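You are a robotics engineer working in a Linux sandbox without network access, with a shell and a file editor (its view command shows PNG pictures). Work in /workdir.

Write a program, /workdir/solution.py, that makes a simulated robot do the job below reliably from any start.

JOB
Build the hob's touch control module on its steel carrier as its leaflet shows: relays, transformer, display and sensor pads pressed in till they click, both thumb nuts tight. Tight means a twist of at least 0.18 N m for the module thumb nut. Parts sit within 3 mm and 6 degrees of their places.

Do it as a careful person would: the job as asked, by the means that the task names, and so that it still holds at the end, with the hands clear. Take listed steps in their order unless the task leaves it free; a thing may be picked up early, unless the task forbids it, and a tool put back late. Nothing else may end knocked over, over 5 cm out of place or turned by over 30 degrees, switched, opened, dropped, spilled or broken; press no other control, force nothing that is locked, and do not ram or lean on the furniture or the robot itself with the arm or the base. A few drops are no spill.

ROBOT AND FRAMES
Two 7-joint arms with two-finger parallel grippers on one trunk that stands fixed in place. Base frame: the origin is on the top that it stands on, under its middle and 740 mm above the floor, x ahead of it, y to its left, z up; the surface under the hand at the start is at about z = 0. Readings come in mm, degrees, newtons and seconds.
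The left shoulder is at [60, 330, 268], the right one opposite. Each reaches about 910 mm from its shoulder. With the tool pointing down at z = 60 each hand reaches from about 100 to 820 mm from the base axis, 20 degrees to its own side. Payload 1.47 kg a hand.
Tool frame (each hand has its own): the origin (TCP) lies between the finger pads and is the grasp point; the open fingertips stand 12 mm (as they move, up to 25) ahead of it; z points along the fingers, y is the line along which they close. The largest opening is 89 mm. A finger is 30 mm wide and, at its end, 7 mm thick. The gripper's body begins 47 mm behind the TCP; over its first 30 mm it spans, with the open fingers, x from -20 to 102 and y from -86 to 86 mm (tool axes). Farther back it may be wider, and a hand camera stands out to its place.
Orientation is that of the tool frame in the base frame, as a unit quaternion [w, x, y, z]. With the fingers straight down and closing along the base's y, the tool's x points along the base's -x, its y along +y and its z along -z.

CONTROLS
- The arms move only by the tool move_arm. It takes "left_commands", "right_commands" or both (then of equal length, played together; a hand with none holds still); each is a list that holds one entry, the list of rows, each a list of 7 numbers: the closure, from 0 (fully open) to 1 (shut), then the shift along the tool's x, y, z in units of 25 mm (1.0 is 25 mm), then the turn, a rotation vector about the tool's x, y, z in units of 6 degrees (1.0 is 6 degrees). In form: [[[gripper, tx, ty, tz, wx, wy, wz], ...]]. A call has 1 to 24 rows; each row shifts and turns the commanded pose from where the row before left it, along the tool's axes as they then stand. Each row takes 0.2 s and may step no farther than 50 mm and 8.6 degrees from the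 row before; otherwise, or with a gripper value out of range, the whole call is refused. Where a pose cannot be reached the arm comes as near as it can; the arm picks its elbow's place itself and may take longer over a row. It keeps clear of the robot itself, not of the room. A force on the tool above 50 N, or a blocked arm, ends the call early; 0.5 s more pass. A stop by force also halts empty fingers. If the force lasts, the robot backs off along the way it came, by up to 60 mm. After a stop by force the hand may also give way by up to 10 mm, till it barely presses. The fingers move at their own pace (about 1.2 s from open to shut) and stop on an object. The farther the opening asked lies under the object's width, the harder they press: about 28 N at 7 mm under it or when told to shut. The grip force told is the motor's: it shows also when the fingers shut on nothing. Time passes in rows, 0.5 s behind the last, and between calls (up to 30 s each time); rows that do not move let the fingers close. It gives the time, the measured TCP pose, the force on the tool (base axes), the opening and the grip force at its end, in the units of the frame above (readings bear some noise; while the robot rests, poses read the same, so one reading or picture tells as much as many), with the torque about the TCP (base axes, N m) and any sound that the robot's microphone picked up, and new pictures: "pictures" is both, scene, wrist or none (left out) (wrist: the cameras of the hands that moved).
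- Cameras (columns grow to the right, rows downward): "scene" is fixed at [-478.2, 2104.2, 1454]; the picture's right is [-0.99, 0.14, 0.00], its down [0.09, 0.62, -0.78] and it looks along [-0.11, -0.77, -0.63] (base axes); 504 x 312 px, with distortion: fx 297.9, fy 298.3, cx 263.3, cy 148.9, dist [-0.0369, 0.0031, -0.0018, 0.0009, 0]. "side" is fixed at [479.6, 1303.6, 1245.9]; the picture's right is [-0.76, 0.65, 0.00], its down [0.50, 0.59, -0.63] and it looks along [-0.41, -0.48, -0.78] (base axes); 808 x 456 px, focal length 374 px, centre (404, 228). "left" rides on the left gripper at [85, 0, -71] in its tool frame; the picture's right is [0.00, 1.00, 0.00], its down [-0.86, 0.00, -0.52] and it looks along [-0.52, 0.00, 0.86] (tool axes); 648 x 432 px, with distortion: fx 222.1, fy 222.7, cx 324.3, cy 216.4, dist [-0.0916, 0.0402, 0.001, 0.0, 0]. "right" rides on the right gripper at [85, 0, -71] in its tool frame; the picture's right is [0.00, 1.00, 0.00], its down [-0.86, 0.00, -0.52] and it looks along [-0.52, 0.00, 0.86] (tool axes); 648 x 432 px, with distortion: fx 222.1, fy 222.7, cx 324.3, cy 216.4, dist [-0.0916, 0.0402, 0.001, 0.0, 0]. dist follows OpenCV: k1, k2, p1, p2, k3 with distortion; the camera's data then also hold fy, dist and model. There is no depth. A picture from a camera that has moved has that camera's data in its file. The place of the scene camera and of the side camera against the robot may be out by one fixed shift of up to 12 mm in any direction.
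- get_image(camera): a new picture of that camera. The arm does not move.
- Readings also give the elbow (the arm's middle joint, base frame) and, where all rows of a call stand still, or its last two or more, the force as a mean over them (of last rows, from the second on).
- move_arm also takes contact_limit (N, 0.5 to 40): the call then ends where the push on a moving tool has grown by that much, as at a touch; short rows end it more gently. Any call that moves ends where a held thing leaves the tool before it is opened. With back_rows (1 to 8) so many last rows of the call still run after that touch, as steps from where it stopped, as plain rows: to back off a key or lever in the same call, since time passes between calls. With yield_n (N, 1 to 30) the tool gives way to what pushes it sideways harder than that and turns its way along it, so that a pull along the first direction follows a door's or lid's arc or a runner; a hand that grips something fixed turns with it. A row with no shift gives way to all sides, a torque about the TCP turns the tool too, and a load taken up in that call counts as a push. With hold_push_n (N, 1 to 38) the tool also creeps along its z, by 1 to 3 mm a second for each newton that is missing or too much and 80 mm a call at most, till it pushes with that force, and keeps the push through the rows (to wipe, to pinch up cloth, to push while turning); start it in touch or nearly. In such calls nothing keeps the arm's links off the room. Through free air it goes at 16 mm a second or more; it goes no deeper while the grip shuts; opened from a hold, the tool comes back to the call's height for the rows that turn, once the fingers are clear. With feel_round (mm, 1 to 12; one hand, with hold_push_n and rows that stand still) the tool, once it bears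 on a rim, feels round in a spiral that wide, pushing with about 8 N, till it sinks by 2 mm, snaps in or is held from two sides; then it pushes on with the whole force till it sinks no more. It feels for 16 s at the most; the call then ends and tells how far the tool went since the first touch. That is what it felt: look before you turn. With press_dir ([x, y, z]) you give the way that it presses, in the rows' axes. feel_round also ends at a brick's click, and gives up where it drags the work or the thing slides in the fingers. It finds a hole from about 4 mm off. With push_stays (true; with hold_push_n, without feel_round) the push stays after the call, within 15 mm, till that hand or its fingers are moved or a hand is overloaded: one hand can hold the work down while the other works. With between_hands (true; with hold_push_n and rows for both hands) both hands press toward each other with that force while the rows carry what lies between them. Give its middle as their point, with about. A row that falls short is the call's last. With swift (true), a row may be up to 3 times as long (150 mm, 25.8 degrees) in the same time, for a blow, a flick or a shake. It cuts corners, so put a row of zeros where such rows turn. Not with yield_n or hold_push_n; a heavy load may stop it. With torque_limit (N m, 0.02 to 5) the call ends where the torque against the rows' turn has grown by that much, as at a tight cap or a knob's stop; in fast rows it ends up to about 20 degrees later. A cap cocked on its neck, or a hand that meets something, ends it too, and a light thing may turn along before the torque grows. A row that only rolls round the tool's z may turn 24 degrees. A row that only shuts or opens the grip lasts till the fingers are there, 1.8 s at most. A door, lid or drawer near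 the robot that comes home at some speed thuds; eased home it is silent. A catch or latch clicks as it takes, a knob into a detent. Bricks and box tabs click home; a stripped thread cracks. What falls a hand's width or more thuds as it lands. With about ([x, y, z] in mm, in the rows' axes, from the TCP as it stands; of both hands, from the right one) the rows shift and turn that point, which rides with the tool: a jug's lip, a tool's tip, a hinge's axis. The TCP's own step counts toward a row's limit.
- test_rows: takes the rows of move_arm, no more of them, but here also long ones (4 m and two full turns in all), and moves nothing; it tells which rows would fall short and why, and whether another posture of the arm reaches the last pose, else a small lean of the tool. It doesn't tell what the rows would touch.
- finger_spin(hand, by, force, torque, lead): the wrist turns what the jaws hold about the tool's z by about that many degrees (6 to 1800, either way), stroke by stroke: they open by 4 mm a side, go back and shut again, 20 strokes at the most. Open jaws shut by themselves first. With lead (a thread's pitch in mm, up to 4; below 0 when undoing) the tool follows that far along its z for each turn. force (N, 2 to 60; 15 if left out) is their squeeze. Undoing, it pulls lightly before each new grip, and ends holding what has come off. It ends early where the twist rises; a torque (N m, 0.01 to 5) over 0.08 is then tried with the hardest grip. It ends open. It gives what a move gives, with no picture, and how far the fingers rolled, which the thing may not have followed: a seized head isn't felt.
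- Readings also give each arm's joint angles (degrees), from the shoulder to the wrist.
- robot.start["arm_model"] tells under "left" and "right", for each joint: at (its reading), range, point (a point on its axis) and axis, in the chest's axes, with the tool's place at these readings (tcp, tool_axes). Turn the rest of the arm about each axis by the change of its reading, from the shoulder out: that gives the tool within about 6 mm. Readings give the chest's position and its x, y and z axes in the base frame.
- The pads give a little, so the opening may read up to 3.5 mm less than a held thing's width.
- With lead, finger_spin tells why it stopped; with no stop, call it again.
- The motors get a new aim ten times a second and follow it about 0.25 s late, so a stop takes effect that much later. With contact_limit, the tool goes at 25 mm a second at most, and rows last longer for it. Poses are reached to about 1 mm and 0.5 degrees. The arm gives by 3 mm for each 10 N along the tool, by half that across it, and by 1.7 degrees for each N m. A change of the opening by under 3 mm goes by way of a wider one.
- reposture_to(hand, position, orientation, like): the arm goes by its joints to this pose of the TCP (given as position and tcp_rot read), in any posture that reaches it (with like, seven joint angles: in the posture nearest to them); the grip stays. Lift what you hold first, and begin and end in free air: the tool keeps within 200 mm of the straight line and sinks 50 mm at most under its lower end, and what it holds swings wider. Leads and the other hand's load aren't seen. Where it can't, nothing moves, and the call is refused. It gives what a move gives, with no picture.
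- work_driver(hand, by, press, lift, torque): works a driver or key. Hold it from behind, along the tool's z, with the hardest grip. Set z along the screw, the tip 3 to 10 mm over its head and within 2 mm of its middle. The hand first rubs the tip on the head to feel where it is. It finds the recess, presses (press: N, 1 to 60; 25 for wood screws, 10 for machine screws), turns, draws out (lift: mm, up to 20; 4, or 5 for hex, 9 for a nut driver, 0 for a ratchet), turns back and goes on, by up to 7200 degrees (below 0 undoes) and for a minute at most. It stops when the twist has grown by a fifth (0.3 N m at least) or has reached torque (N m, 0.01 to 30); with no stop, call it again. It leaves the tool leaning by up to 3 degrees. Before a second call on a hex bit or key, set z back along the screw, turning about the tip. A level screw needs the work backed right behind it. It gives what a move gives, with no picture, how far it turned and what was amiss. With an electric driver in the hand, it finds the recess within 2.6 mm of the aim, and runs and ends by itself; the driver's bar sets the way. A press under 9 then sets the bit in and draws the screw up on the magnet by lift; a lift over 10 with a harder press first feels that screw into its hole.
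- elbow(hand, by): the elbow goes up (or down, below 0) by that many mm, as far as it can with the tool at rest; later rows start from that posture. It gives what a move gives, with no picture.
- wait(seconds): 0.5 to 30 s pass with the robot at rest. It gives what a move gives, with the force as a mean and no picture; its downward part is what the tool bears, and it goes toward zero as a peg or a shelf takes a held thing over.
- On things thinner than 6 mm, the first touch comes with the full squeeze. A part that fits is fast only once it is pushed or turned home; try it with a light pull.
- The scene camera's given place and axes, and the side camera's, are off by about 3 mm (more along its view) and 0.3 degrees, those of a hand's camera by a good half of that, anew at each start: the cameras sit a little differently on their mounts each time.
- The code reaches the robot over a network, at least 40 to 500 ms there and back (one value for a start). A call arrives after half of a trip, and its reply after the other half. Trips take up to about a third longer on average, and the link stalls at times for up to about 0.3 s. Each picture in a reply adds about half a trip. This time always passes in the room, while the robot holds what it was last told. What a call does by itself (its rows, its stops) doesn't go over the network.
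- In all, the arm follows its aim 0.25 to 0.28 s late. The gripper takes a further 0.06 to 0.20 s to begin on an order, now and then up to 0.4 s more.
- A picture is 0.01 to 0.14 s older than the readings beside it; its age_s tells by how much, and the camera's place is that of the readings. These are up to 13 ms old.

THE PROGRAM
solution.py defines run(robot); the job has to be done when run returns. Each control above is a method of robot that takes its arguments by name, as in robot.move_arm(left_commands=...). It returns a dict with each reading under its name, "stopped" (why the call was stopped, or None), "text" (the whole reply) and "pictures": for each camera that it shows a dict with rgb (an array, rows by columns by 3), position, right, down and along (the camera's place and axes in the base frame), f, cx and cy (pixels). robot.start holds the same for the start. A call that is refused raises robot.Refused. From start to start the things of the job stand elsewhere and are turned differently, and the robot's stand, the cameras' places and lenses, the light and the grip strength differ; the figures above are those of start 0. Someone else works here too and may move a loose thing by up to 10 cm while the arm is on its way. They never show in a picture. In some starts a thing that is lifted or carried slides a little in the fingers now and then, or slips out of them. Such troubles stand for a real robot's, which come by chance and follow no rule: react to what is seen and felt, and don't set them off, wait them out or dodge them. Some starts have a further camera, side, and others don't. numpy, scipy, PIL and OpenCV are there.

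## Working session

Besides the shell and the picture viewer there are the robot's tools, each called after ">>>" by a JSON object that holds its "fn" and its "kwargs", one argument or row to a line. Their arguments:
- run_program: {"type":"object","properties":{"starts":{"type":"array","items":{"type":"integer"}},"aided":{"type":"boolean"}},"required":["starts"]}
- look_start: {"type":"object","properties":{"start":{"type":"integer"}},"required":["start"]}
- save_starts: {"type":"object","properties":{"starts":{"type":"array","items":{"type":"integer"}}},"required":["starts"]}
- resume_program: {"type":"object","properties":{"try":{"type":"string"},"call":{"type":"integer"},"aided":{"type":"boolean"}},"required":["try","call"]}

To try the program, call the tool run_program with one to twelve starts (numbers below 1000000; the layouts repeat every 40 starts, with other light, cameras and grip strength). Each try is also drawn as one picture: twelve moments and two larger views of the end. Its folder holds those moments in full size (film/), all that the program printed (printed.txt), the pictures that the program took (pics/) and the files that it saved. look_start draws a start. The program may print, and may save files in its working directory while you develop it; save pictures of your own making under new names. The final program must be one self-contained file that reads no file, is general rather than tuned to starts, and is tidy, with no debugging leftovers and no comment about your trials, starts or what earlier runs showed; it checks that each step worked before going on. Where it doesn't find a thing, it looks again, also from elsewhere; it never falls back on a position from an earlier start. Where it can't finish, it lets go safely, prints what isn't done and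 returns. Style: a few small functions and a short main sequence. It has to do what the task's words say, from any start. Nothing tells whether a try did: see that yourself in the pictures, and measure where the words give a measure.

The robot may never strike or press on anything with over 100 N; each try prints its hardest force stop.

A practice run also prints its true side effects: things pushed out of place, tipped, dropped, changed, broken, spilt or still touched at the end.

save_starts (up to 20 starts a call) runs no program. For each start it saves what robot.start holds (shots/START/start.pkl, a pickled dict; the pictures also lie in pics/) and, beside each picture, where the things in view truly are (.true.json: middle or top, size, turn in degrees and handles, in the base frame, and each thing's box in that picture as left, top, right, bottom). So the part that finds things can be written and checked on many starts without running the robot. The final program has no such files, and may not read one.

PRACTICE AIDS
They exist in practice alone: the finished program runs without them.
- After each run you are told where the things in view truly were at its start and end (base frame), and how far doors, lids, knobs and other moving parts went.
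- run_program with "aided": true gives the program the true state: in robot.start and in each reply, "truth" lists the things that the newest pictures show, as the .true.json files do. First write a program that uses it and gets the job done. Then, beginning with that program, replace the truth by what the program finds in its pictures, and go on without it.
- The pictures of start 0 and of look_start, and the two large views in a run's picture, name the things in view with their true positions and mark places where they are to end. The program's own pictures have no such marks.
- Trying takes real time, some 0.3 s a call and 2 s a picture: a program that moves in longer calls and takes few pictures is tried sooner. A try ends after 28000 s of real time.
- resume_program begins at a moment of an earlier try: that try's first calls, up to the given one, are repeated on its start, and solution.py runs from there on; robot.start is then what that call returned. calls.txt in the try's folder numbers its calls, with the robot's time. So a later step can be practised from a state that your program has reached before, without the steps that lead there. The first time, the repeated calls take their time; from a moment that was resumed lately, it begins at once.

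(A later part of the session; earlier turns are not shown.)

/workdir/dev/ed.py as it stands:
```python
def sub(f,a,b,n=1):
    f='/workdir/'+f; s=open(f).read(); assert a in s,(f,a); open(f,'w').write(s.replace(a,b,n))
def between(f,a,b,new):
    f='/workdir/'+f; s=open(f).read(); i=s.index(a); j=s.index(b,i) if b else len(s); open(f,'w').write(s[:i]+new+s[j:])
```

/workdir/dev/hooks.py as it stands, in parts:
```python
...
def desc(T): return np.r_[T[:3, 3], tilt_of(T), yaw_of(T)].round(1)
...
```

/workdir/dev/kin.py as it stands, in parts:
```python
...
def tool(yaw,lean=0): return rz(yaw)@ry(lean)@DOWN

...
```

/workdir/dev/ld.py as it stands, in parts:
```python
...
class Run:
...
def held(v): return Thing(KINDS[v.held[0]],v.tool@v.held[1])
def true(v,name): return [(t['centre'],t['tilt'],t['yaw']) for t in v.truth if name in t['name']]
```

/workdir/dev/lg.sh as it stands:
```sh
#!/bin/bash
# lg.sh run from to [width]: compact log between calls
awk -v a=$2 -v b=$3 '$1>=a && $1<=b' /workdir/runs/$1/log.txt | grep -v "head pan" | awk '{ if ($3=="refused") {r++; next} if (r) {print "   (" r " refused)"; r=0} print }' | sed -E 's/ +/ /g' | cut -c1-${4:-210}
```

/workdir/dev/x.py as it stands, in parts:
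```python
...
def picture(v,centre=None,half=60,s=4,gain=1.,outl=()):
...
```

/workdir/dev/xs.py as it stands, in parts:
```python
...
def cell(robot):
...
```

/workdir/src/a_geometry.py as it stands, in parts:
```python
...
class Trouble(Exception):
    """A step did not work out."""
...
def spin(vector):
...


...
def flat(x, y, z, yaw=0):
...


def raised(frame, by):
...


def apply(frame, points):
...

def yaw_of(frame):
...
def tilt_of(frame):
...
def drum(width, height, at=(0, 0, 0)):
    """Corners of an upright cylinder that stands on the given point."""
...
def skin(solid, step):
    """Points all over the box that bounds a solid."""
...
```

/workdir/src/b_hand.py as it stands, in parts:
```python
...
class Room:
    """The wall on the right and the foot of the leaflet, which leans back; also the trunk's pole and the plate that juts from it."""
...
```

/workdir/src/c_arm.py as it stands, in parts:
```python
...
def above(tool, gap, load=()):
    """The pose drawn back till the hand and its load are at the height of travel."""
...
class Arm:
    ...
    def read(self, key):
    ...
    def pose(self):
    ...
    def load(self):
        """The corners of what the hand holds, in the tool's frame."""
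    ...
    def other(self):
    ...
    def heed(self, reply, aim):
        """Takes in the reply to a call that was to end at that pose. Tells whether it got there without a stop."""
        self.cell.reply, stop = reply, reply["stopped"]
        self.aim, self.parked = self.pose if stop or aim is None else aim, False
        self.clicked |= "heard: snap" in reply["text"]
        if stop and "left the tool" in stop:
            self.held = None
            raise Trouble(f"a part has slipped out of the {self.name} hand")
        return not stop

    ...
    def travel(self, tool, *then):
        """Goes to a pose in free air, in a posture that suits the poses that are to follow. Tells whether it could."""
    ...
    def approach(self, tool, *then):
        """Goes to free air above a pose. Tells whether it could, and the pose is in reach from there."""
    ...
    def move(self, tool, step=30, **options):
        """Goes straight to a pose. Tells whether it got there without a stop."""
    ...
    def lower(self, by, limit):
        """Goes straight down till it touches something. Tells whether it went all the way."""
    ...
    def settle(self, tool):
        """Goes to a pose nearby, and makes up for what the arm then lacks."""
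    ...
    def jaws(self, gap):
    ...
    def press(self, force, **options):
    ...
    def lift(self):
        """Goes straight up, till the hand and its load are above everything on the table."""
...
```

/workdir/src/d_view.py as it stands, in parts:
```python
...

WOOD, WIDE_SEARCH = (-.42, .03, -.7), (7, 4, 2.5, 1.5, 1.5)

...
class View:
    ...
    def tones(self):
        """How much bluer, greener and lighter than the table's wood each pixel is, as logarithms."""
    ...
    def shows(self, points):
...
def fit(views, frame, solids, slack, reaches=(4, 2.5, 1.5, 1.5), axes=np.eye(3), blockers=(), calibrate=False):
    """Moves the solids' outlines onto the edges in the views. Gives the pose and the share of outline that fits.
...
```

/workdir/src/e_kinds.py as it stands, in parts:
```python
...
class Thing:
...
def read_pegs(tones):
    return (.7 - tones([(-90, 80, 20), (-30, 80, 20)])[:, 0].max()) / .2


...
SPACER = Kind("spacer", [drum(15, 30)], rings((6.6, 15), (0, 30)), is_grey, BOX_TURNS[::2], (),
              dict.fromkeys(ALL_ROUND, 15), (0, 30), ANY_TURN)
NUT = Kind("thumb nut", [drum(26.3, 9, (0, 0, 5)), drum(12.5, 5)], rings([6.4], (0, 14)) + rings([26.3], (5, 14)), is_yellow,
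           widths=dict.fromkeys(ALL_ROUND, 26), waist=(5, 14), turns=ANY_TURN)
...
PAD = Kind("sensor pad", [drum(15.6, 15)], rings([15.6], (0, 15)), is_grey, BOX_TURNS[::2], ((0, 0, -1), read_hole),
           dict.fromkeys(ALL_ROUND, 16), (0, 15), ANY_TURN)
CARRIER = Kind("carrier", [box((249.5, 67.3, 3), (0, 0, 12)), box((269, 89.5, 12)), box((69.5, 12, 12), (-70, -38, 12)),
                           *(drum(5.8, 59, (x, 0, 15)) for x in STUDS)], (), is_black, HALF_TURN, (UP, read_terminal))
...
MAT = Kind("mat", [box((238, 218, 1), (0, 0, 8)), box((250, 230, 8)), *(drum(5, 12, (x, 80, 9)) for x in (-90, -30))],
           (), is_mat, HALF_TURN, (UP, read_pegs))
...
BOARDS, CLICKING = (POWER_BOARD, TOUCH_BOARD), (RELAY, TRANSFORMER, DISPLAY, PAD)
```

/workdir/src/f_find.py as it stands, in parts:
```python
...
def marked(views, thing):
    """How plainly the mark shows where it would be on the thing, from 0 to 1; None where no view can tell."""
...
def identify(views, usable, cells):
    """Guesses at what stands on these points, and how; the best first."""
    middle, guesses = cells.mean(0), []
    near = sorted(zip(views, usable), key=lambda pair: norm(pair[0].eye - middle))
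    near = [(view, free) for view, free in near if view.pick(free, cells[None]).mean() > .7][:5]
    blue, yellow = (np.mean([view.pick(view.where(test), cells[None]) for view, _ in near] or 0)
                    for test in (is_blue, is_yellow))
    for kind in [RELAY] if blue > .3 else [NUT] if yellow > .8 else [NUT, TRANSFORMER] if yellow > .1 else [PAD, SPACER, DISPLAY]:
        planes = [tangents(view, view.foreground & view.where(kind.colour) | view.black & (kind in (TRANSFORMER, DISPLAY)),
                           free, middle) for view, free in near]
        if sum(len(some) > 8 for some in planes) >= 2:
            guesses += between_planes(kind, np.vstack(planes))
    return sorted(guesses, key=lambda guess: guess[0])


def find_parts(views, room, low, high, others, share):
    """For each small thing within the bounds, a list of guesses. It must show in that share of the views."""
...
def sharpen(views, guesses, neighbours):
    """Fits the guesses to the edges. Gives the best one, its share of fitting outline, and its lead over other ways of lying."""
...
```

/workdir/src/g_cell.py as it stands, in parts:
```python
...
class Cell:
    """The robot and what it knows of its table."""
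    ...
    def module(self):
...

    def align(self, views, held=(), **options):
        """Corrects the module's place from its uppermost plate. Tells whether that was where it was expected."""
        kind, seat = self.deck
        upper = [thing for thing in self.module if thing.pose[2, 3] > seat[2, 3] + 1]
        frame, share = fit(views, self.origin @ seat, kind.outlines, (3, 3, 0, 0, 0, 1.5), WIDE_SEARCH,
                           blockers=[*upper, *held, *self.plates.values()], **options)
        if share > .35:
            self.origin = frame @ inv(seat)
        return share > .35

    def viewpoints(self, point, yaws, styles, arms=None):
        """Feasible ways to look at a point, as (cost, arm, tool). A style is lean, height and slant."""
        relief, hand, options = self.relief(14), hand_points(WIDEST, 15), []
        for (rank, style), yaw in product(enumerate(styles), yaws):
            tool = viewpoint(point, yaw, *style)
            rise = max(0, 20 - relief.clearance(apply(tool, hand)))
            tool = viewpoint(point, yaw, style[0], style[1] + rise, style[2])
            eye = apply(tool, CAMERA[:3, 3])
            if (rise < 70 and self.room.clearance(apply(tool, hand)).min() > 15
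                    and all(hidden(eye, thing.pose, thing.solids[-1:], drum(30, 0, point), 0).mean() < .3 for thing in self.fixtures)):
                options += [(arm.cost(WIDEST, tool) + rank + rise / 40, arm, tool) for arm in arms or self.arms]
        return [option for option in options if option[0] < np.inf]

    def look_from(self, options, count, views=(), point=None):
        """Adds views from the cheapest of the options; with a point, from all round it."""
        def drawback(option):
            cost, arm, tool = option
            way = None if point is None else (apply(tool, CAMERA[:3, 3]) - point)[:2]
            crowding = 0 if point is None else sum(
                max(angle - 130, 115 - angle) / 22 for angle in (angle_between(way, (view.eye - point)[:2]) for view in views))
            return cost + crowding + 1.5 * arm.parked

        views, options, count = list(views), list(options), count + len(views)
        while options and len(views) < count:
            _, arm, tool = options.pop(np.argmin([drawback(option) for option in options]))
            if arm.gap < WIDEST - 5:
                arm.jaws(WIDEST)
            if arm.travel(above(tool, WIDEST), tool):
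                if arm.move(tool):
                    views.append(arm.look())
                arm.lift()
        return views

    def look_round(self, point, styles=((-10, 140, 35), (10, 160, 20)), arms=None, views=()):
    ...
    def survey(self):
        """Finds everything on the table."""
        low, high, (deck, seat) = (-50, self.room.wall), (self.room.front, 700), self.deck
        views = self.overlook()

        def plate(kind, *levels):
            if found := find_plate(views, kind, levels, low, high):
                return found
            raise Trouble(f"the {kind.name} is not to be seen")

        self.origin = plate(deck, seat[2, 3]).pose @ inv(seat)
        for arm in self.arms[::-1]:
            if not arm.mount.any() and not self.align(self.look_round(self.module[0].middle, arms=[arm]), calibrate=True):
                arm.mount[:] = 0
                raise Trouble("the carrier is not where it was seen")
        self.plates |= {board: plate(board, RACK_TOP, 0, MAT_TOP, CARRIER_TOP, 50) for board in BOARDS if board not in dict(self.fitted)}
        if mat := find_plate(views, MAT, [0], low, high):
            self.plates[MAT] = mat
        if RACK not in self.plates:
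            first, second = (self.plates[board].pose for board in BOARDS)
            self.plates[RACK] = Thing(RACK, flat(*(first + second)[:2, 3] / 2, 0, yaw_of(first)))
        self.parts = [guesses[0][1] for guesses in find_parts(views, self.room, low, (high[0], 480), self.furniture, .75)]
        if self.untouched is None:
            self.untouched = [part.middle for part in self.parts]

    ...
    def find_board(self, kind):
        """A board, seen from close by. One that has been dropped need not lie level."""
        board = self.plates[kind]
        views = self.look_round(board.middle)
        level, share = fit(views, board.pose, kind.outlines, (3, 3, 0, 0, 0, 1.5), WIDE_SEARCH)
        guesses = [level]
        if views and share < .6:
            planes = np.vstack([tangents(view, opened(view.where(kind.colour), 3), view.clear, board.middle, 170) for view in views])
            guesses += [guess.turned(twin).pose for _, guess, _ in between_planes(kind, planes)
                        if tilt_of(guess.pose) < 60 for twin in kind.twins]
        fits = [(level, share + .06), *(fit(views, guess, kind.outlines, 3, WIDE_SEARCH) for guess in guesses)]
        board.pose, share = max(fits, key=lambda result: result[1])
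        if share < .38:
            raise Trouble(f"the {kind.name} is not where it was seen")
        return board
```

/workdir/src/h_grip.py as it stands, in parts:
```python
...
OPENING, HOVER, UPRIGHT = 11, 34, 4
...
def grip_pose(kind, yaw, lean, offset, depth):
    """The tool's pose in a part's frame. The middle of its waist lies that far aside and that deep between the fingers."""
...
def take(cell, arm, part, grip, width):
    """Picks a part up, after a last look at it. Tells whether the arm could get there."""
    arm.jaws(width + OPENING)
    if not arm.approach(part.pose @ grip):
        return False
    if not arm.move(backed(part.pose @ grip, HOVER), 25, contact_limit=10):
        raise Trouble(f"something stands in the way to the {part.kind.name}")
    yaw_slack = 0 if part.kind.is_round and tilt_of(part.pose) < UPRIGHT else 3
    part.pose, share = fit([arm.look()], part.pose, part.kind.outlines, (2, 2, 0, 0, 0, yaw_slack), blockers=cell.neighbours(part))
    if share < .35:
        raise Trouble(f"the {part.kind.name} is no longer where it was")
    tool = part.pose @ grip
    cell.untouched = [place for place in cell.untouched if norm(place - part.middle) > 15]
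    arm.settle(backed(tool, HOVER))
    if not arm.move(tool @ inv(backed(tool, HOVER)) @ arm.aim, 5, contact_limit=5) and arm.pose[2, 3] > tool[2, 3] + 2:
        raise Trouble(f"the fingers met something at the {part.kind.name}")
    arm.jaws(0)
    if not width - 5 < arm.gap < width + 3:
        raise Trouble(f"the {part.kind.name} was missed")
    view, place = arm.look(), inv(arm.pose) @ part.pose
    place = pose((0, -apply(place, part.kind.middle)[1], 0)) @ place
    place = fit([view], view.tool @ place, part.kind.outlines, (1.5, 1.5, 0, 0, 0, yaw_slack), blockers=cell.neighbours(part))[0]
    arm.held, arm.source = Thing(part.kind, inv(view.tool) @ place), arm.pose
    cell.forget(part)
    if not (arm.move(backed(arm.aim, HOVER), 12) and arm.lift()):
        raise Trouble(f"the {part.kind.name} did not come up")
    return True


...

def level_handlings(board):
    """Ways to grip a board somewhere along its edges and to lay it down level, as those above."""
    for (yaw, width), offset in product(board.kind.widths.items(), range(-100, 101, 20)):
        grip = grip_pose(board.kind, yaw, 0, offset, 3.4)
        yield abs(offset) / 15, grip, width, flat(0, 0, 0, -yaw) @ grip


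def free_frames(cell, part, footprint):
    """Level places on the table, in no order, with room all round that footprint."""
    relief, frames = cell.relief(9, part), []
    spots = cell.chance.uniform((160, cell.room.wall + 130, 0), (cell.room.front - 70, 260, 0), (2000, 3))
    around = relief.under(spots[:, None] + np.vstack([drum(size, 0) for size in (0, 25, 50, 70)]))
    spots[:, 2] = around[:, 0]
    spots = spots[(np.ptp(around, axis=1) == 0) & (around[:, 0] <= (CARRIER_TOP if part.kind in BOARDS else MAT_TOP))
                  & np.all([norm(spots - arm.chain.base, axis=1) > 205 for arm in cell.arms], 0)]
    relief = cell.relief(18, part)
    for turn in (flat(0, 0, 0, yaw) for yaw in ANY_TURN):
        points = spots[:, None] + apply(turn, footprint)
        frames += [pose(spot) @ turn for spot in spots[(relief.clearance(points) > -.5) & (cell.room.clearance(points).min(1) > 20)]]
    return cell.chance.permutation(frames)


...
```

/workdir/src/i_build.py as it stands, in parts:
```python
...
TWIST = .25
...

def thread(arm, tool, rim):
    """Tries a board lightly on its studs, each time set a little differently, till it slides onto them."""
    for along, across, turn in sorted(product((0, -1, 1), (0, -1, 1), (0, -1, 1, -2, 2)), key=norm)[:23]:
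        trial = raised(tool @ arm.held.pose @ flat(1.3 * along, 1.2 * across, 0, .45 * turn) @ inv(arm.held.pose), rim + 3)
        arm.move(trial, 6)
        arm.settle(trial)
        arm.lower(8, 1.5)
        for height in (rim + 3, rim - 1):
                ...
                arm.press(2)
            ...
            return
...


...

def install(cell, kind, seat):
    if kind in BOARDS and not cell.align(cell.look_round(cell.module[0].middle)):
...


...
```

```bash
cd /workdir; cat runs/045_start9/printed.txt; n=$(grep "DONE 8" runs/045_start9/log.txt | awk '{print $1}'); dev/lg.sh 045_start9 $n 2000 260 | grep -v "find_plate\|survey" | head -42
```

```text
Trying again: a part has slipped out of the right hand.
Trying again: there is no way to grip the touch board.
Trying again: there is no way to grip the touch board.
Trying again: there is no way to grip the touch board.
Trying again: there is no way to grip the touch board.
Trying again: there is no way to grip the touch board.
Trying again: there is no way to grip the touch board.
Giving up: the touch board could not be fitted. Not fitted: touch board, thumb nut, thumb nut, display, sensor pad, sensor pad, sensor pad
 653 1367.1 let_go spacer [ 50.5 199.7 42.3] tilt 0 yaw -134.7 | TRUE white spacer [51.0, 200.0, 42.0] tilt 0 yaw -96.0 off 0.5
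 653 1367.1 < install None cpu 10.2
 653 1367.1 === DONE 8 spacer real 2216 cpu 194
 654 1368.9 > install touch board [ 0. 0. 57. 0. 0.]
 655 1372.4 . move_arm right {} [48.4, 191.5, 114.6] F [-2.3, -10.9, -7.6] T [0.14, -0.29, 0.35] gap 86.2 ['the left upper arm leant on something, up to 13 N']
 656 1376.0 . reposture_to right {} [-27.2, 156.2, 141.7] F [0.2, -1.0, -0.1] T [0.0, 0.02, 0.03] gap 88.5 ['the left upper arm leant on something, up to 23 N']
 669 1401.0 fit align views [659, 664, 669] [ 153.5 199.5 24. 0. -179.7] moved [-0.98, -0.07, 0.0] -0.1 share 0.67
 681 1428.7 fit find_board views [675, 678, 681] [395.8 458.6 24. 0. -80.7] moved [-0.27, -0.1, 0.0] -0.0 share 0.78
 681 1428.7 fit <genexpr> views [675, 678, 681] [395.9 458.6 24.4 0.1 -80.7] moved [0.06, -0.02, 0.44] -0.1 share 0.83
 681 1428.7 < find_board touch board [395.8 458.6 29. ] tilt 0 yaw -80.7 | TRUE green touch board [396.0, 459.0, 29.0] tilt 0 yaw -81.0 off 0.4 cpu 2.1
 681 1428.7 < take_for_seat None cpu 0.3
 681 1428.7 < take_for_seat None cpu 0.2
 681 1428.7 < take_for_seat None cpu 0.0
 681 1428.7 < take_for_seat None cpu 0.2
 681 1428.7 < take_for_seat None cpu 0.0
 681 1428.7 < take_for_seat None cpu 0.2
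 681 1428.7 > stand_in_the_open touch board [395.8 458.6 29. ] tilt 0 yaw -80.7 | TRUE green touch board [396.0, 459.0, 29.0] tilt 0 yaw -81.0 off 0.4
 681 1428.7 > take left touch board [395.8 458.6 29. ] tilt 0 yaw -80.7 | TRUE green touch board [396.0, 459.0, 29.0] tilt 0 yaw -81.0 off 0.4 [ -0. 0. 19.6 180. 180. ] 56
 686 1439.8 fit take views [686] [396.2 458.4 24. 0. -80.7] moved [0.39, -0.25, 0.0] -0.0 share 0.78
 691 1448.2 fit take views [691] [396.5 458.3 24.1 0. -80.6] moved [0.47, -0.29, 0.0] 0.2 share 0.68
 693 1451.7 < take True cpu 0.2
 703 1464.5 > set_down left [ 391.7 -136.7 28.6 180. -45. ]
 705 1470.4 . move_arm left {'contact_limit': 2} [391.8, -137.6, 40.9] F [0.8, 0.0, 1.1] T [-0.01, -0.01, 0.01] gap 56.2 ["stopped in row 2 (left hand): the force on the tool changed by as much as was asked; the commanded pose now lies on the row's line"]
 709 1475.9 let_go touch board [ 391.5 -137.8 26. ] tilt 0 yaw 135.0 | TRUE green touch board [392.0, -138.0, 21.0] tilt 14 yaw 135.0 off 0.6
 709 1475.9 < set_down touch board [ 391.5 -137.8 26. ] tilt 0 yaw 135.0 | TRUE green touch board [392.0, -138.0, 21.0] tilt 14 yaw 135.0 off 0.6 cpu 0.0
 709 1475.9 < stand_in_the_open touch board [ 391.5 -137.8 26. ] tilt 0 yaw 135.0 | TRUE green touch board [392.0, -138.0, 21.0] tilt 14 yaw 135.0 off 0.6 cpu 1.9
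 719 1497.5 fit find_board views [713, 716, 719] [ 390.9 -139.1 21. 0.1 135.3] moved [-0.57, -1.28, 0.0] 0.3 share 0.40
 719 1497.5 fit <genexpr> views [713, 716, 719] [ 392.4 -137.7 16.6 13.9 135.1] moved [1.48, 1.4, -4.43] -1.0 share 0.82
 719 1497.5 fit <genexpr> views [713, 716, 719] [ 392.4 -137.7 16.6 13.9 135.1] moved [-1.33, -0.58, 7.56] -0.7 share 0.82
 719 1497.5 fit <genexpr> views [713, 716, 719] [ 392.4 -137.7 16.5 13.8 -44.9] moved [-1.34, -0.59, 7.54] -0.7 share 0.67
 719 1497.5 fit <genexpr> views [713, 716, 719] [ 392.4 -137.7 16.6 14.1 135.1] moved [0.36, 1.47, 1.57] -0.0 share 0.82
 719 1497.5 fit <genexpr> views [713, 716, 719] [ 392.4 -137.7 16.6 14.1 -44.9] moved [0.36, 1.46, 1.56] -0.0 share 0.68
 719 1497.5 fit <genexpr> views [713, 716, 719] [ 392.4 -137.7 16.6 14.2 -44.9] moved [0.38, 1.49, 1.6] 0.0 share 0.68
 719 1497.5 fit <genexpr> views [713, 716, 719] [ 392.4 -137.7 16.6 14.2 135.1] moved [0.39, 1.49, 1.6] 0.0 share 0.82
 719 1497.5 fit <genexpr> views [713, 716, 719] [ 392.4 -137.7 16.5 14.3 -44.9] moved [1.3, 2.32, 5.54] 0.0 share 0.68
 719 1497.5 fit <genexpr> views [713, 716, 719] [ 392.4 -137.7 16.6 14.3 135.1] moved [1.31, 2.33, 5.54] 0.0 share 0.82
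 719 1497.5 < find_board touch board [ 391.5 -138.6 21.4] tilt 14 yaw 135.1 | TRUE green touch board [392.0, -138.0, 21.0] tilt 14 yaw 135.0 off 0.7 cpu 2.3
 719 1497.5 < take_for_seat None cpu 0.0
 719 1497.5 < take_for_seat None cpu 0.0
 719 1497.5 < take_for_seat None cpu 0.0
 719 1497.5 < take_for_seat None cpu 0.0
 719 1497.5 < take_for_seat None cpu 0.0
```

```bash
cd /workdir; grep -c "leant on" runs/0[34]*/log.txt | grep -v ":0"; grep -h "leant on" runs/04[0-5]*/log.txt | cut -c1-220 | head; grep "find_plate mat" runs/045_start9/log.txt | cut -c1-200 | head -4; cd dev; export OMP_NUM_THREADS=1 OPENBLAS_NUM_THREADS=1; cat > /tmp/t4.py <<'E'
from ld import *
r=Run('045_start9'); d=pickle.load(open(r.dir+'/state8.pk','rb')); P=dict(d['plates']); print(desc(P['mat']))
ims=[picture(r(i),None,s=1,gain=1.2,outl=[(P['mat'],MAT.outlines,(0,0,255))]) for i in (713,719)]
r=Run('045_start6')
ims+=[cv2.resize(picture(r(i),(295,-190,21),half=54,s=4,gain=1.3),(324,324)) for i in (639,643,646,649)]
cv2.imwrite('/workdir/pics/a.png',np.vstack([np.hstack(ims[:2]),np.hstack(ims[2:])]))
print(true(r(639),'transformer'))
E
PYTHONPATH=.:$PYTHONPATH python /tmp/t4.py
```

```text
runs/039_start25/log.txt:2
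runs/043_start31/log.txt:2
runs/045_start29/log.txt:6
runs/045_start9/log.txt:4
 747 1695.9    . move_arm right {} [144.7, 206.7, 117.3] F [4.6, -6.7, -6.7] T [-0.03, -0.08, 0.07] gap 86.8 ['the left upper arm leant on something, up to 9 N']
 748 1698.7    . reposture_to right {} [473.6, -250.3, 111.6] F [0.4, 0.5, 0.2] T [0.03, -0.03, -0.03] gap 89.0 ['the left upper arm leant on something, up to 9 N']
 384  791.0    . move_arm right {} [79.3, 184.0, 109.9] F [1.3, -13.6, -11.7] T [-0.21, -0.04, 0.07] gap 85.4 ['the left upper arm leant on something, up to 17 N']
 385  792.9    . reposture_to right {} [199.1, 160.4, 109.5] F [-0.3, 0.1, -0.2] T [0.02, -0.01, -0.01] gap 88.9 ['the left upper arm leant on something, up to 18 N']
 436  889.8    . move_arm right {} [108.8, 191.5, 116.7] F [2.2, -6.5, -4.9] T [0.05, 0.09, -0.06] gap 87.1 ['the left upper arm leant on something, up to 7 N']
 437  891.4    . reposture_to right {} [423.7, 17.3, 111.7] F [-0.1, -1.0, -0.7] T [0.03, -0.02, -0.01] gap 88.8 ['the left upper arm leant on something, up to 7 N']
1184 2766.7    . move_arm right {} [84.3, 184.7, 107.4] F [0.6, -11.0, -9.3] T [-0.09, -0.07, 0.09] gap 85.7 ['the left upper arm leant on something, up to 14 N']
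1185 2770.2    . reposture_to right {} [169.8, 20.6, 111.8] F [0.4, -0.2, -0.4] T [0.01, 0.01, -0.01] gap 89.0 ['the left upper arm leant on something, up to 14 N']
 570 1201.4    . move_arm right {} [96.2, 191.7, 113.7] F [2.9, -10.5, -7.4] T [0.08, 0.11, -0.15] gap 85.6 ['the left upper arm leant on something, up to 12 N']
 571 1204.5    . reposture_to right {} [262.9, -111.9, 112.1] F [-0.1, -0.6, 0.1] T [-0.01, 0.01, -0.02] gap 88.8 ['the left upper arm leant on something, up to 11 N']
  64  132.1   < find_plate mat [ 333.8 -160.4   10.5] tilt 0 yaw -90.2 | no truth cpu 3.2
 513 1055.3   < find_plate mat [ 333.7 -159.5   10.5] tilt 0 yaw 90.2 | no truth cpu 3.2
 754 1561.1   < find_plate mat [ 334.4 -159.7   10.5] tilt 0 yaw -89.9 | no truth cpu 1.5
 813 1692.9   < find_plate mat [ 334.6 -159.8   10.5] tilt 0 yaw 90.0 | no truth cpu 1.6
[ 333.71 -159.55    0.      0.      0.     90.18]
[([295.0, -190.0, 21.0], 180, -135.0)]
```

View /workdir/pics/a.png

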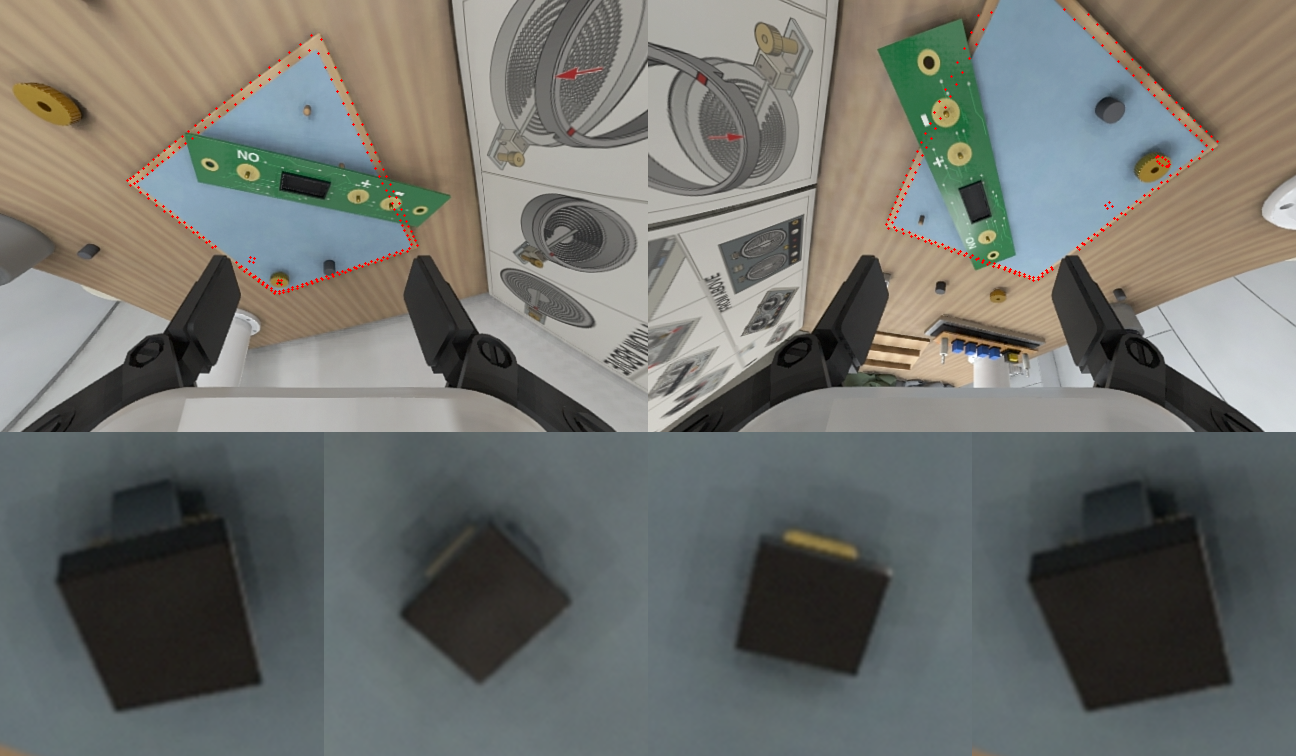

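```bash
cd /workdir/dev; export OMP_NUM_THREADS=1 OPENBLAS_NUM_THREADS=1; cat > /tmp/e1.py <<'E'
from ed import *
sub('src/f_find.py','''    for kind in [RELAY] if blue > .3 else [NUT] if yellow > .8 else [NUT, TRANSFORMER] if yellow > .1 else [PAD, SPACER, DISPLAY]:
''','''    others = [TRANSFORMER, NUT] if yellow > .1 else [TRANSFORMER, PAD, SPACER, DISPLAY]
    for kind in [RELAY] if blue > .3 else [NUT] if yellow > .8 else others:
''')
E
PYTHONPATH=.:$PYTHONPATH python /tmp/e1.py; cat > /tmp/t4.py <<'E'
from ld import *
r=Run('045_start6'); room=Room(-477,528); p=np.array((295,-190,12.))
for ids in ((639,643,646),(639,643,646,649,653,660),[i for i in r.meta if 553<i<=563],[i for i in r.meta if 443<i<=479],[i for i in r.meta if 479<i<=516]):
    V=[r(i) for i in ids]
    found=find_parts(V,room,p-70,p+70,[],.8 if len(V)<7 else .75); found.sort(key=lambda g:norm(g[0][1].middle-p))
    print(ids,[(round(m,2),t.kind.name,round(tilt_of(t.pose)),f) for m,t,f in found[0][:5]])
    if found[0][0][1].kind.widths and len(V)<7:
        t,s,l=sharpen(V,found[0],[]); print('   ',t.kind.name,t.middle,tilt_of(t.pose),yaw_of(t.pose),s,l)
E
PYTHONPATH=.:$PYTHONPATH python /tmp/t4.py | sed 's/np.float64//g'; cat > /tmp/t7.py <<'E'
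from ld import *
import re
def new(tones):
    return (.7-max(tones(drum(4,2,(x,80,17)))[:,0].min() for x in (-90,-30)))/.2
def new2(tones):
    return (.7-max(tones(skin(box((6,6,4),(x,80,16)),1.5))[:,0].min() for x in (-90,-30)))/.2
for d in sorted(glob.glob('/workdir/runs/04[35]*')):
    log=open(d+'/log.txt').read(); r=Run(os.path.basename(d))
    tr=[t for m in r.meta.values() for t in m['truth'] or [] if 'blue mat' in t['name']]
    m=re.search(r'(\d+) +[\d.]+ +< find_plate mat \[(.*?)\] tilt 0 yaw (\S+)',log)
    if not m: continue
    x,y,_=map(float,m.group(2).split()); yaw=float(m.group(3)); V=[r(i) for i in r.meta if 0<i<40]
    near=sorted(V,key=lambda v:norm(v.eye-(x,y,0))/(v.shows(np.array([[x,y,0.]]))[0]+.1))[:4]
    out=[]
    for rd in (read_pegs,new,new2):
        MAT.mark=(UP,rd); out.append([round(float(marked(near,Thing(MAT,flat(x,y,0,yaw+k)))),2) for k in (0,180)])
    print(d[-11:],round(yaw),tr and tr[0]['yaw'],out)
E
PYTHONPATH=.:$PYTHONPATH python /tmp/t7.py
```

```text
(639, 643, 646) [((0.81), 'transformer', 178, False), ((0.92), 'transformer', 83, False), ((0.94), 'transformer', 180, True), ((0.97), 'transformer', 15, False), ((0.97), 'transformer', 44, False)]
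    transformer [ 295.4  -190.27   20.55] 180.0 45.17035104630307 0.7117609179174651 0.32439552466815236
(639, 643, 646, 649, 653, 660) [((0.79), 'transformer', 177, False), ((0.86), 'transformer', 69, False), ((0.87), 'transformer', 180, True), ((0.96), 'transformer', 47, False), ((0.98), 'transformer', 90, False)]
    transformer [ 295.49 -190.15   20.6 ] 180.0 45.17661196280724 0.6612184699611777 0.284757216477883
[556, 560, 563] [((0.85), 'transformer', 179, False), ((0.94), 'transformer', 86, False), ((0.97), 'transformer', 180, True), ((0.98), 'transformer', 90, False), ((0.98), 'transformer', 15, False)]
    transformer [ 295.37 -190.08   20.47] 179.99999879258172 -134.70469104700445 0.7266008654873272 0.34854761059627004
[447, 450, 453, 456, 459, 462, 470, 473, 476, 479] [((1.05), 'transformer', 91, False), ((1.07), 'transformer', 90, True), ((1.09), 'transformer', 177, False), ((1.12), 'transformer', 13, False), ((1.12), 'transformer', 59, False)]
[485, 488, 491, 494, 497, 500, 507, 510, 513, 516] [((1.0), 'transformer', 87, False), ((1.02), 'transformer', 90, True), ((1.11), 'transformer', 169, False), ((1.12), 'transformer', 15, False), ((1.14), 'transformer', 122, False)]
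/043_start1 -93 -93.0 [[1.0, 0.0], [1.0, 0.0], [1.0, 0.0]]
043_start10 -90 -90.0 [[1.0, 0.0], [1.0, 0.0], [1.0, 0.0]]
043_start11 -90 -90.0 [[1.0, 0.0], [1.0, 0.0], [1.0, 0.0]]
043_start29 -90 -90.0 [[0.77, 0.0], [1.0, 0.0], [1.0, 0.0]]
043_start31 -90 [] [[0.89, 0.0], [1.0, 0.0], [1.0, 0.0]]
043_start32 -90 -90.0 [[1.0, 0.0], [1.0, 0.0], [1.0, 0.0]]
043_start37 -90 -90.0 [[0.78, 0.0], [1.0, 0.0], [1.0, 0.0]]
/043_start4 -90 -90.0 [[1.0, 0.0], [1.0, 0.0], [1.0, 0.0]]
/043_start5 -90 -90.0 [[1.0, 0.0], [1.0, 0.0], [1.0, 0.0]]
/043_start6 -90 -90.0 [[0.53, 0.0], [1.0, 0.0], [1.0, 0.0]]
/043_start7 -90 [] [[0.78, 0.0], [1.0, 0.0], [1.0, 0.0]]
/043_start9 -90 -90.0 [[0.93, 0.76], [1.0, 1.0], [1.0, 1.0]]
045_start10 -90 -90.0 [[0.88, 0.0], [1.0, 0.0], [1.0, 0.0]]
045_start11 -90 -90.0 [[1.0, 0.0], [1.0, 0.0], [1.0, 0.0]]
045_start12 -90 -90.0 [[1.0, 0.0], [1.0, 0.0], [1.0, 0.0]]
045_start15 -89 -89.0 [[0.84, 0.0], [1.0, 0.0], [1.0, 0.0]]
045_start17 -90 -90.0 [[1.0, 0.0], [1.0, 0.0], [1.0, 0.0]]
045_start19 -90 -90.0 [[1.0, 0.0], [1.0, 0.0], [1.0, 0.0]]
045_start20 -90 -90.0 [[1.0, 0.0], [1.0, 0.0], [1.0, 0.0]]
045_start29 -90 -90.0 [[1.0, 0.0], [1.0, 0.0], [1.0, 0.0]]
/045_start4 -90 -90.0 [[1.0, 0.0], [1.0, 0.0], [1.0, 0.0]]
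/045_start6 -90 -90.0 [[1.0, 0.0], [1.0, 0.0], [1.0, 0.0]]
/045_start7 -90 [] [[0.95, 0.0], [1.0, 0.0], [1.0, 0.0]]
/045_start9 -90 -90.0 [[1.0, 0.55], [1.0, 1.0], [1.0, 1.0]]
```

```bash
cd /workdir; grep -B1 -h "! .*slipped" runs/0{3[6-9],4[0-5]}*/log.txt | grep -v "^--" | grep "left the tool" | sed -E 's/ +/ /g' | cut -c1-90 | awk '{print $1,$4,$5,$6,$7,$8,$9,$10}' | head -50; ls -d runs/0{3[6-9],4[0-5]}* | wc -l; cat /workdir/dev/slips.py | head -20
```

```text
153 move_arm right {'contact_limit': 8} [170.3, 204.3, 130.9]
316 reposture_to right {} [257.8, 149.4, 141.8] F
235 reposture_to left {} [385.4, 80.4, 159.4] F
477 move_arm right {} [450.2, 127.5, 64.5] F
699 reposture_to left {} [338.1, 13.8, 216.2] F
180 reposture_to left {} [504.5, -158.1, 284.5] F
105 reposture_to left {} [482.5, 279.3, 188.7] F
276 move_arm left {} [341.1, -137.9, 76.4] F
488 reposture_to right {} [278.5, 33.0, 133.3] F
619 reposture_to left {} [470.0, 147.7, 166.8] F
1161 reposture_to left {} [291.0, -222.4, 129.8] F
109 move_arm left {} [305.8, 492.5, 77.8] F
877 reposture_to right {} [528.1, -284.1, 713.3] F
442 reposture_to left {} [348.1, -179.4, 130.5] F
473 move_arm right {} [271.0, -183.8, 78.7] F
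46
import re,glob,sys
for f in sorted(glob.glob(f'/workdir/runs/{sys.argv[1]}_start*/log.txt')):
    n=0; pend=None; sl=[]
    for l in open(f):
        if '> take ' in l: src=re.search(r'take +(\w+ [a-z ]+ \[[^\]]*\])',l).group(1)
        if '< take True' in l: n+=1; t0=float(l.split()[1])
        if ' slid ' in l:
            z=float(re.search(r'slid \[([^\]]*)\]',l).group(1).split()[2])
            if abs(z)>1.5: sl.append(z)
        if 'left the tool' in l: pend=f"{l.split()[0]} {re.sub(' +',' ',src)} slip in {l.split()[3]} at {re.search(r'} (.[^]]*.)',l).group(1)} after {float(l.split()[1])-t0:.1f}s"; k=src.split(' [')[0].split()[-1]
        if pend and '< survey' in l: print('   ',pend,'->',re.findall(r"\('[a-z ]*%s', ([^)]*)\)"%k,l)); pend=None
    print(f.split('/')[-2],'carries',n,'slides',sl)
```

```bash
cd /workdir/dev; export OMP_NUM_THREADS=1 OPENBLAS_NUM_THREADS=1; cat > /tmp/e1.py <<'E'
from ed import *
between('src/g_cell.py','    def align(self','    def viewpoints(','''    def align(self, views, held=()):
        """Corrects the module's place from its uppermost plate. Tells whether that was where it was expected."""
        def merit(result):
            return result[1] - norm(apply(result[0], kind.corners) - apply(self.origin @ seat, kind.corners), axis=1).mean() / 100

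        kind, seat = self.deck
        blockers = [*(thing for thing in self.module if thing.pose[2, 3] > seat[2, 3] + 1), *held, *self.plates.values()]
        frame, share = max((fit(views, self.origin @ seat @ flat(x, y, 0), kind.outlines, LEVEL, WIDE_SEARCH, blockers=blockers)
                            for x, y in product((0, -3.5, 3.5), repeat=2)), key=merit)
        if share > .35:
            self.origin = frame @ inv(seat)
        return share > .35

    def calibrate(self, arm):
        """Finds how the arm's camera sits on its mount, from views all round the carrier."""
        views, fits = self.look_round(self.module[0].middle, arms=[arm]), []
        for offset in product((0, -3, 3), (0,), (0, -4, 4)):
            arm.mount[:] = *offset, 0, 0, 0
            fits.append((*fit(views, self.origin, CARRIER.outlines, LEVEL, (12, *WIDE_SEARCH), blockers=self.plates.values(),
                              calibrate=True), arm.mount.copy()))
        origin, share, arm.mount[:] = max(fits, key=lambda result: result[1])
        if share < .56 - .07 * self.retries:
            arm.mount[:] = 0
            raise Trouble("the carrier is not where it was seen")
        self.origin = origin

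''')
sub('src/g_cell.py','''            if not arm.mount.any() and not self.align(self.look_round(self.module[0].middle, arms=[arm]), calibrate=True):
                arm.mount[:] = 0
                raise Trouble("the carrier is not where it was seen")
''','''            if not arm.mount.any():
                self.calibrate(arm)
''')
sub('src/g_cell.py','kind.outlines, (3, 3, 0, 0, 0, 1.5), WIDE_SEARCH)','kind.outlines, LEVEL, WIDE_SEARCH)')
sub('src/d_view.py','WOOD, WIDE_SEARCH = (-.42, .03, -.7), (7, 4, 2.5, 1.5, 1.5)','WOOD, WIDE_SEARCH, LEVEL = (-.42, .03, -.7), (7, 4, 2.5, 1.5, 1.5), (3, 3, 0, 0, 0, 1.5)')
sub('src/g_cell.py','''            if arm.gap < WIDEST - 5:
                arm.jaws(WIDEST)
            if arm.travel(above(tool, WIDEST), tool):
''','''            if arm.travel(above(tool, min(arm.gap, WIDEST)), tool):
                if arm.gap < WIDEST - 5:
                    arm.jaws(WIDEST)
''')
sub('src/h_grip.py','''    arm.jaws(width + OPENING)
    if not arm.approach(part.pose @ grip):
        return False
''','''    if arm.gap > width + OPENING:
        arm.jaws(width + OPENING)
    if not arm.approach(part.pose @ grip):
        return False
    if arm.gap < width + OPENING - 1:
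        arm.jaws(width + OPENING)
''')
sub('src/c_arm.py','''            self.held = None
            raise Trouble(f"a part has slipped out of the {self.name} hand")''','''            self.held = self.other.held = None
            raise Trouble("a part has slipped out of the hand")''')
sub('src/e_kinds.py','''    return (.7 - tones([(-90, 80, 20), (-30, 80, 20)])[:, 0].max()) / .2''','''    return min(np.median(tones(drum(20, 0, (x, 80, 17)))[:, 0]) - tones(drum(4, 2, (x, 80, 17)))[:, 0].min() for x in (-90, -30)) / .4''')
between('src/h_grip.py','def level_handlings','def free_frames','''def level_handlings(board):
    """Ways to grip a board somewhere along its edges and to lay it down level, as those above.

    One that leans sideways may also be gripped as if it lay level beside its lower edge.
    """
    roll = np.degrees(np.arcsin(board.pose[2, 1]))
    edge = pose((0, -np.sign(roll) * board.kind.widths[0] / 2, 0))
    for (yaw, width), offset in product(board.kind.widths.items(), range(-100, 101, 20)):
        grip = grip_pose(board.kind, yaw, 0, offset, 3.4)
        yield abs(offset) / 15, grip, width, flat(0, 0, 0, -yaw) @ grip
        if 2 < abs(roll) < 25:
            yield abs(offset) / 15 + 5, edge @ pose(turn=spin((-roll, 0, 0))) @ inv(edge) @ grip, width, flat(0, 0, 0, -yaw) @ grip


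''')
between('src/i_build.py','def thread(','def install(','''def thread(arm, tool, rim, forces):
    """Tries the part lightly on its pins, each time set a little differently, till it slides onto them."""
    for along, across, turn in sorted(product((0, -1, 1), (0, -1, 1), (0, -1, 1, -2, 2)), key=norm)[:23]:
        trial = raised(tool @ arm.held.pose @ flat(1.3 * along, 1.2 * across, 0, .45 * turn) @ inv(arm.held.pose), rim + 3)
        arm.move(trial, 6)
        arm.settle(trial)
        arm.lower(8, 1.5)
        for force, height in zip(forces, (rim + 3, rim - 1)):
            if rim - 4 < arm.pose[2, 3] - tool[2, 3] < height:
                arm.press(force)
        if arm.pose[2, 3] - tool[2, 3] < rim - 4:
            return
    arm.move(raised(tool, rim + 3), 6)


def push_home(arm, tool, rim):
    """Lowers the part into its seat, feels for the way in where it sticks, and presses it till it clicks or bears."""
    def short():
        return arm.pose[2, 3] - tool[2, 3]

    kind, arm.clicked = arm.held.kind, False
    if kind is PAD or kind in BOARDS:
        thread(arm, tool, rim, (6, 9) if kind is PAD else (2, 2))
    if not arm.clicked:
        arm.lower(short() + 2, 3)
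    if short() > rim - 1.5 and kind in (SPACER, NUT):
        arm.press(7)
    if short() > rim - 1.5 and kind is not PAD and not arm.clicked:
        arm.press(10 if kind in CLICKING else 6, feel_round=4)
    if kind in CLICKING:
        for force in (6, 9, 12, 16, 22):
            if not arm.clicked and (short() < 2 or force < 12):
                arm.press(force)
        return arm.clicked
    for limit in (5, 8, 12):
        if short() > (7.5 if kind is NUT else .5) and short() < rim - 1.5:
            arm.lower(short() + 2, limit)
    return short() < (7.5 if kind is NUT else 4) and arm.gap > kind.widths[0] - 6


def tighten(cell, arm, seat, stroke):
    """Spins the nut, stroke by stroke, till it is tight. Tells whether it is, and has run down its thread before."""
    start = raised(arm.pose, (cell.origin @ seat @ grip_pose(NUT, 0, 0, 0, 3))[2, 3] - arm.pose[2, 3])
    for turned in range(0, 4000, stroke):
        arm.grip = 1 - (NUT.widths[0] + OPENING) / WIDEST
        if not arm.heed(cell.robot.finger_spin(hand=arm.name, by=stroke, force=15, torque=TWIST, lead=1), None):
            if "no room" not in cell.reply["stopped"]:
                return "torque asked for" in cell.reply["stopped"] and turned > 1400
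            arm.jaws(NUT.widths[0] + OPENING)
            if not (arm.lift() and arm.approach(start, start @ flat(0, 0, 0, stroke))):
                break
        arm.move(start)
    return False


''')
E
PYTHONPATH=.:$PYTHONPATH python /tmp/e1.py; cat > /tmp/t7.py <<'E'
from ld import *
import re
for d in sorted(glob.glob('/workdir/runs/04[35]*')):
    log=open(d+'/log.txt').read(); r=Run(os.path.basename(d)); out=[]
    for m in list(re.finditer(r'(\d+) +[\d.]+ +< find_plate mat \[(.*?)\] tilt 0 yaw (\S+)',log))[:4]:
        x,y,_=map(float,m.group(2).split()); yaw=float(m.group(3)); yaw-=180*(yaw>0); n=int(m.group(1)); V=[r(i) for i in r.meta if (0<i<40 if n<70 else n-42<i<=n)]
        near=sorted(V,key=lambda v:norm(v.eye-(x,y,0))/(v.shows(np.array([[x,y,0.]]))[0]+.1))[:4]
        out.append([round(float(marked(near,Thing(MAT,flat(x,y,0,yaw+k)))),2) for k in (0,180)])
    print(d[-11:],out)
E
PYTHONPATH=.:$PYTHONPATH python /tmp/t7.py
```

```text
/043_start1 [[1.0, 0.01], [1.0, 0.02], [1.0, 0.01]]
043_start10 [[1.0, 0.03], [1.0, 0.02], [1.0, 0.0], [1.0, 0.02]]
043_start11 [[1.0, 0.01], [1.0, 0.01]]
043_start29 [[1.0, 0.0], [1.0, 0.02], [1.0, 0.02], [1.0, 0.0]]
043_start31 [[1.0, 0.02], [1.0, 0.01]]
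043_start32 [[1.0, 0.02], [1.0, 0.0]]
043_start37 [[1.0, 0.04]]
/043_start4 [[1.0, 0.01], [1.0, 0.0], [1.0, 0.03], [1.0, 0.04]]
/043_start5 [[1.0, 0.0]]
/043_start6 [[1.0, 0.01], [1.0, 0.01], [1.0, 0.0], [1.0, 0.01]]
/043_start7 [[1.0, 0.01], [1.0, 0.02], [1.0, 0.02], [1.0, 0.02]]
/043_start9 [[1.0, 1.0], [1.0, 1.0], [0.99, 1.0], [1.0, 1.0]]
045_start10 [[1.0, 0.03], [1.0, 0.02], [1.0, 0.0]]
045_start11 [[1.0, 0.01], [1.0, 0.01], [1.0, 0.02]]
045_start12 [[1.0, 0.01], [1.0, 0.01], [1.0, 0.01], [1.0, 0.03]]
045_start15 [[1.0, 0.02], [1.0, 0.0], [1.0, 0.01], [1.0, 0.01]]
045_start17 [[1.0, 0.01], [1.0, 0.02], [1.0, 0.01], [1.0, 0.02]]
045_start19 [[1.0, 0.0], [1.0, 0.02], [1.0, 0.03], [1.0, 0.0]]
045_start20 [[1.0, 0.01], [1.0, 0.01], [1.0, 0.03], [1.0, 0.01]]
045_start29 [[1.0, 0.0], [1.0, 0.01], [1.0, 0.02]]
/045_start4 [[1.0, 0.02], [1.0, 0.0], [1.0, 0.01]]
/045_start6 [[1.0, 0.03], [1.0, 0.0], [1.0, 0.01], [1.0, 0.02]]
/045_start7 [[1.0, 0.02]]
/045_start9 [[1.0, 1.0], [0.83, 1.0], [0.0, 0.0], [0.04, 0.06]]
```

```bash
cd /workdir/dev; export OMP_NUM_THREADS=1 OPENBLAS_NUM_THREADS=1; cat > /tmp/e1.py <<'E'
from ed import *
sub('src/e_kinds.py','''    return min(np.median(tones(drum(20, 0, (x, 80, 17)))[:, 0]) - tones(drum(4, 2, (x, 80, 17)))[:, 0].min() for x in (-90, -30)) / .4''','''    """The mat bears two thin pegs."""
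    return np.mean([np.clip(np.percentile(tones(drum(22, 0, (x, 80, 17)))[:, 0], 15) - tones(drum(4, 2, (x, 80, 17)))[:, 0].min(), 0, .4)
                    for x in (-90, -30)]) / .4''')
E
PYTHONPATH=.:$PYTHONPATH python /tmp/e1.py;  PYTHONPATH=.:$PYTHONPATH python /tmp/t7.py | awk 'NR%3==0'; cat > /tmp/t8.py <<'E'
from ld import *
import re
from types import SimpleNamespace as NS
for d in sorted(glob.glob('/workdir/runs/0[34]*'))[int(sys.argv[1])::2]:
    if not os.path.exists(d+'/views.pk') or d.split('/')[-1]<'039': continue
    log=open(d+'/log.txt').read(); r=Run(os.path.basename(d)); out=[]
    for m in list(re.finditer(r'fit align views \[(\d+), (\d+), (\d+)\].*share (\S+)',log))[:2]:
        if int(m.group(3))>75: continue
        V=[r(int(i)) for i in m.groups()[:3]]; old=r.mount[V[0].hand].copy(); mount=np.zeros(6)
        for v in V: v.mount=mount
        c=NS(look_round=lambda *a,**k:V,module=[NS(middle=0)],origin=V[0].origin,plates={},retries=0)
        try: Cell.calibrate(c,NS(mount=mount))
        except Trouble: pass
        s=fit(V,c.origin,CARRIER.outlines,LEVEL,(1.5,))[1]
        out.append(f'{m.group(4)}->{s:.2f} d{norm((mount-old)[:3]):.1f}')
    print(d[-11:],out)
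E
(PYTHONPATH=.:$PYTHONPATH python /tmp/t8.py 0 >/tmp/o0 & PYTHONPATH=.:$PYTHONPATH python /tmp/t8.py 1 > /tmp/o1; wait); cat /tmp/o0 /tmp/o1 | sort
```

```text
043_start11 [[1.0, 0.01], [1.0, 0.0]]
043_start32 [[1.0, 0.01], [1.0, 0.0]]
/043_start5 [[1.0, 0.0]]
/043_start9 [[0.99, 0.3], [1.0, 0.5], [0.98, 0.48], [0.97, 0.39]]
045_start12 [[1.0, 0.01], [1.0, 0.0], [1.0, 0.01], [1.0, 0.01]]
045_start19 [[1.0, 0.01], [1.0, 0.0], [1.0, 0.0], [1.0, 0.02]]
/045_start4 [[1.0, 0.01], [1.0, 0.01], [1.0, 0.01]]
/045_start9 [[1.0, 0.26], [0.9, 0.25], [0.5, 0.0], [0.5, 0.02]]
/039_start1 ['0.70->0.69 d0.2', '0.74->0.73 d0.2']
/039_start3 ['0.61->0.61 d0.2', '0.61->0.61 d0.3']
/039_start7 ['0.77->0.78 d0.0', '0.78->0.78 d0.1']
/039_start9 ['0.72->0.72 d0.0', '0.72->0.73 d0.2']
/042_start7 ['0.78->0.78 d0.2', '0.77->0.78 d0.2']
/042_start9 ['0.68->0.68 d0.3', '0.74->0.75 d0.3']
/043_start1 ['0.69->0.68 d0.2', '0.74->0.74 d0.2']
/043_start4 ['0.79->0.79 d0.1', '0.71->0.71 d0.3']
/043_start5 ['0.76->0.76 d0.2', '0.79->0.79 d0.3']
/043_start6 ['0.73->0.73 d0.0', '0.80->0.80 d0.3']
/043_start7 ['0.77->0.77 d0.2', '0.77->0.77 d0.1']
/043_start9 ['0.67->0.67 d0.0', '0.75->0.75 d0.0']
/045_start4 ['0.80->0.80 d0.2', '0.74->0.74 d0.0']
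/045_start6 ['0.73->0.73 d0.3', '0.78->0.78 d0.2']
/045_start7 ['0.78->0.78 d0.2', '0.77->0.77 d0.0']
/045_start9 ['0.69->0.69 d0.3', '0.74->0.74 d0.0']
039_start10 ['0.75->0.76 d0.2', '0.78->0.78 d0.0']
039_start11 ['0.67->0.68 d0.0', '0.74->0.74 d0.4']
039_start14 ['0.74->0.73 d0.0', '0.72->0.72 d0.1']
039_start25 ['0.72->0.72 d0.2', '0.80->0.80 d0.1']
039_start29 ['0.68->0.69 d0.3', '0.72->0.72 d0.0']
039_start31 ['0.77->0.77 d0.2', '0.79->0.79 d0.0']
039_start32 ['0.73->0.73 d0.2', '0.78->0.79 d0.0']
039_start37 ['0.72->0.72 d0.2', '0.78->0.78 d0.2']
042_start11 ['0.68->0.68 d0.2', '0.73->0.73 d0.4']
042_start29 ['0.70->0.70 d0.0', '0.74->0.74 d0.3']
043_start10 ['0.73->0.72 d0.2', '0.78->0.78 d0.3']
043_start11 ['0.70->0.69 d0.2', '0.73->0.73 d0.0']
043_start29 ['0.69->0.68 d0.3', '0.73->0.73 d0.3']
043_start31 ['0.76->0.76 d0.2', '0.80->0.80 d0.0']
043_start32 ['0.72->0.72 d0.3', '0.78->0.78 d0.2']
043_start37 ['0.72->0.72 d0.0', '0.80->0.80 d0.1']
045_start10 ['0.75->0.75 d0.2', '0.77->0.77 d0.4']
045_start11 ['0.69->0.68 d0.0', '0.73->0.73 d0.4']
045_start12 ['0.50->0.64 d4.4', '0.71->0.70 d0.1']
045_start15 ['0.67->0.68 d0.2', '0.72->0.72 d0.0']
045_start17 ['0.77->0.77 d0.2', '0.73->0.73 d0.1']
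045_start19 ['0.70->0.70 d0.1', '0.68->0.69 d0.0']
045_start20 ['0.42->0.71 d6.2', '0.77->0.77 d0.2']
045_start29 ['0.68->0.68 d0.3', '0.75->0.75 d0.0']
```

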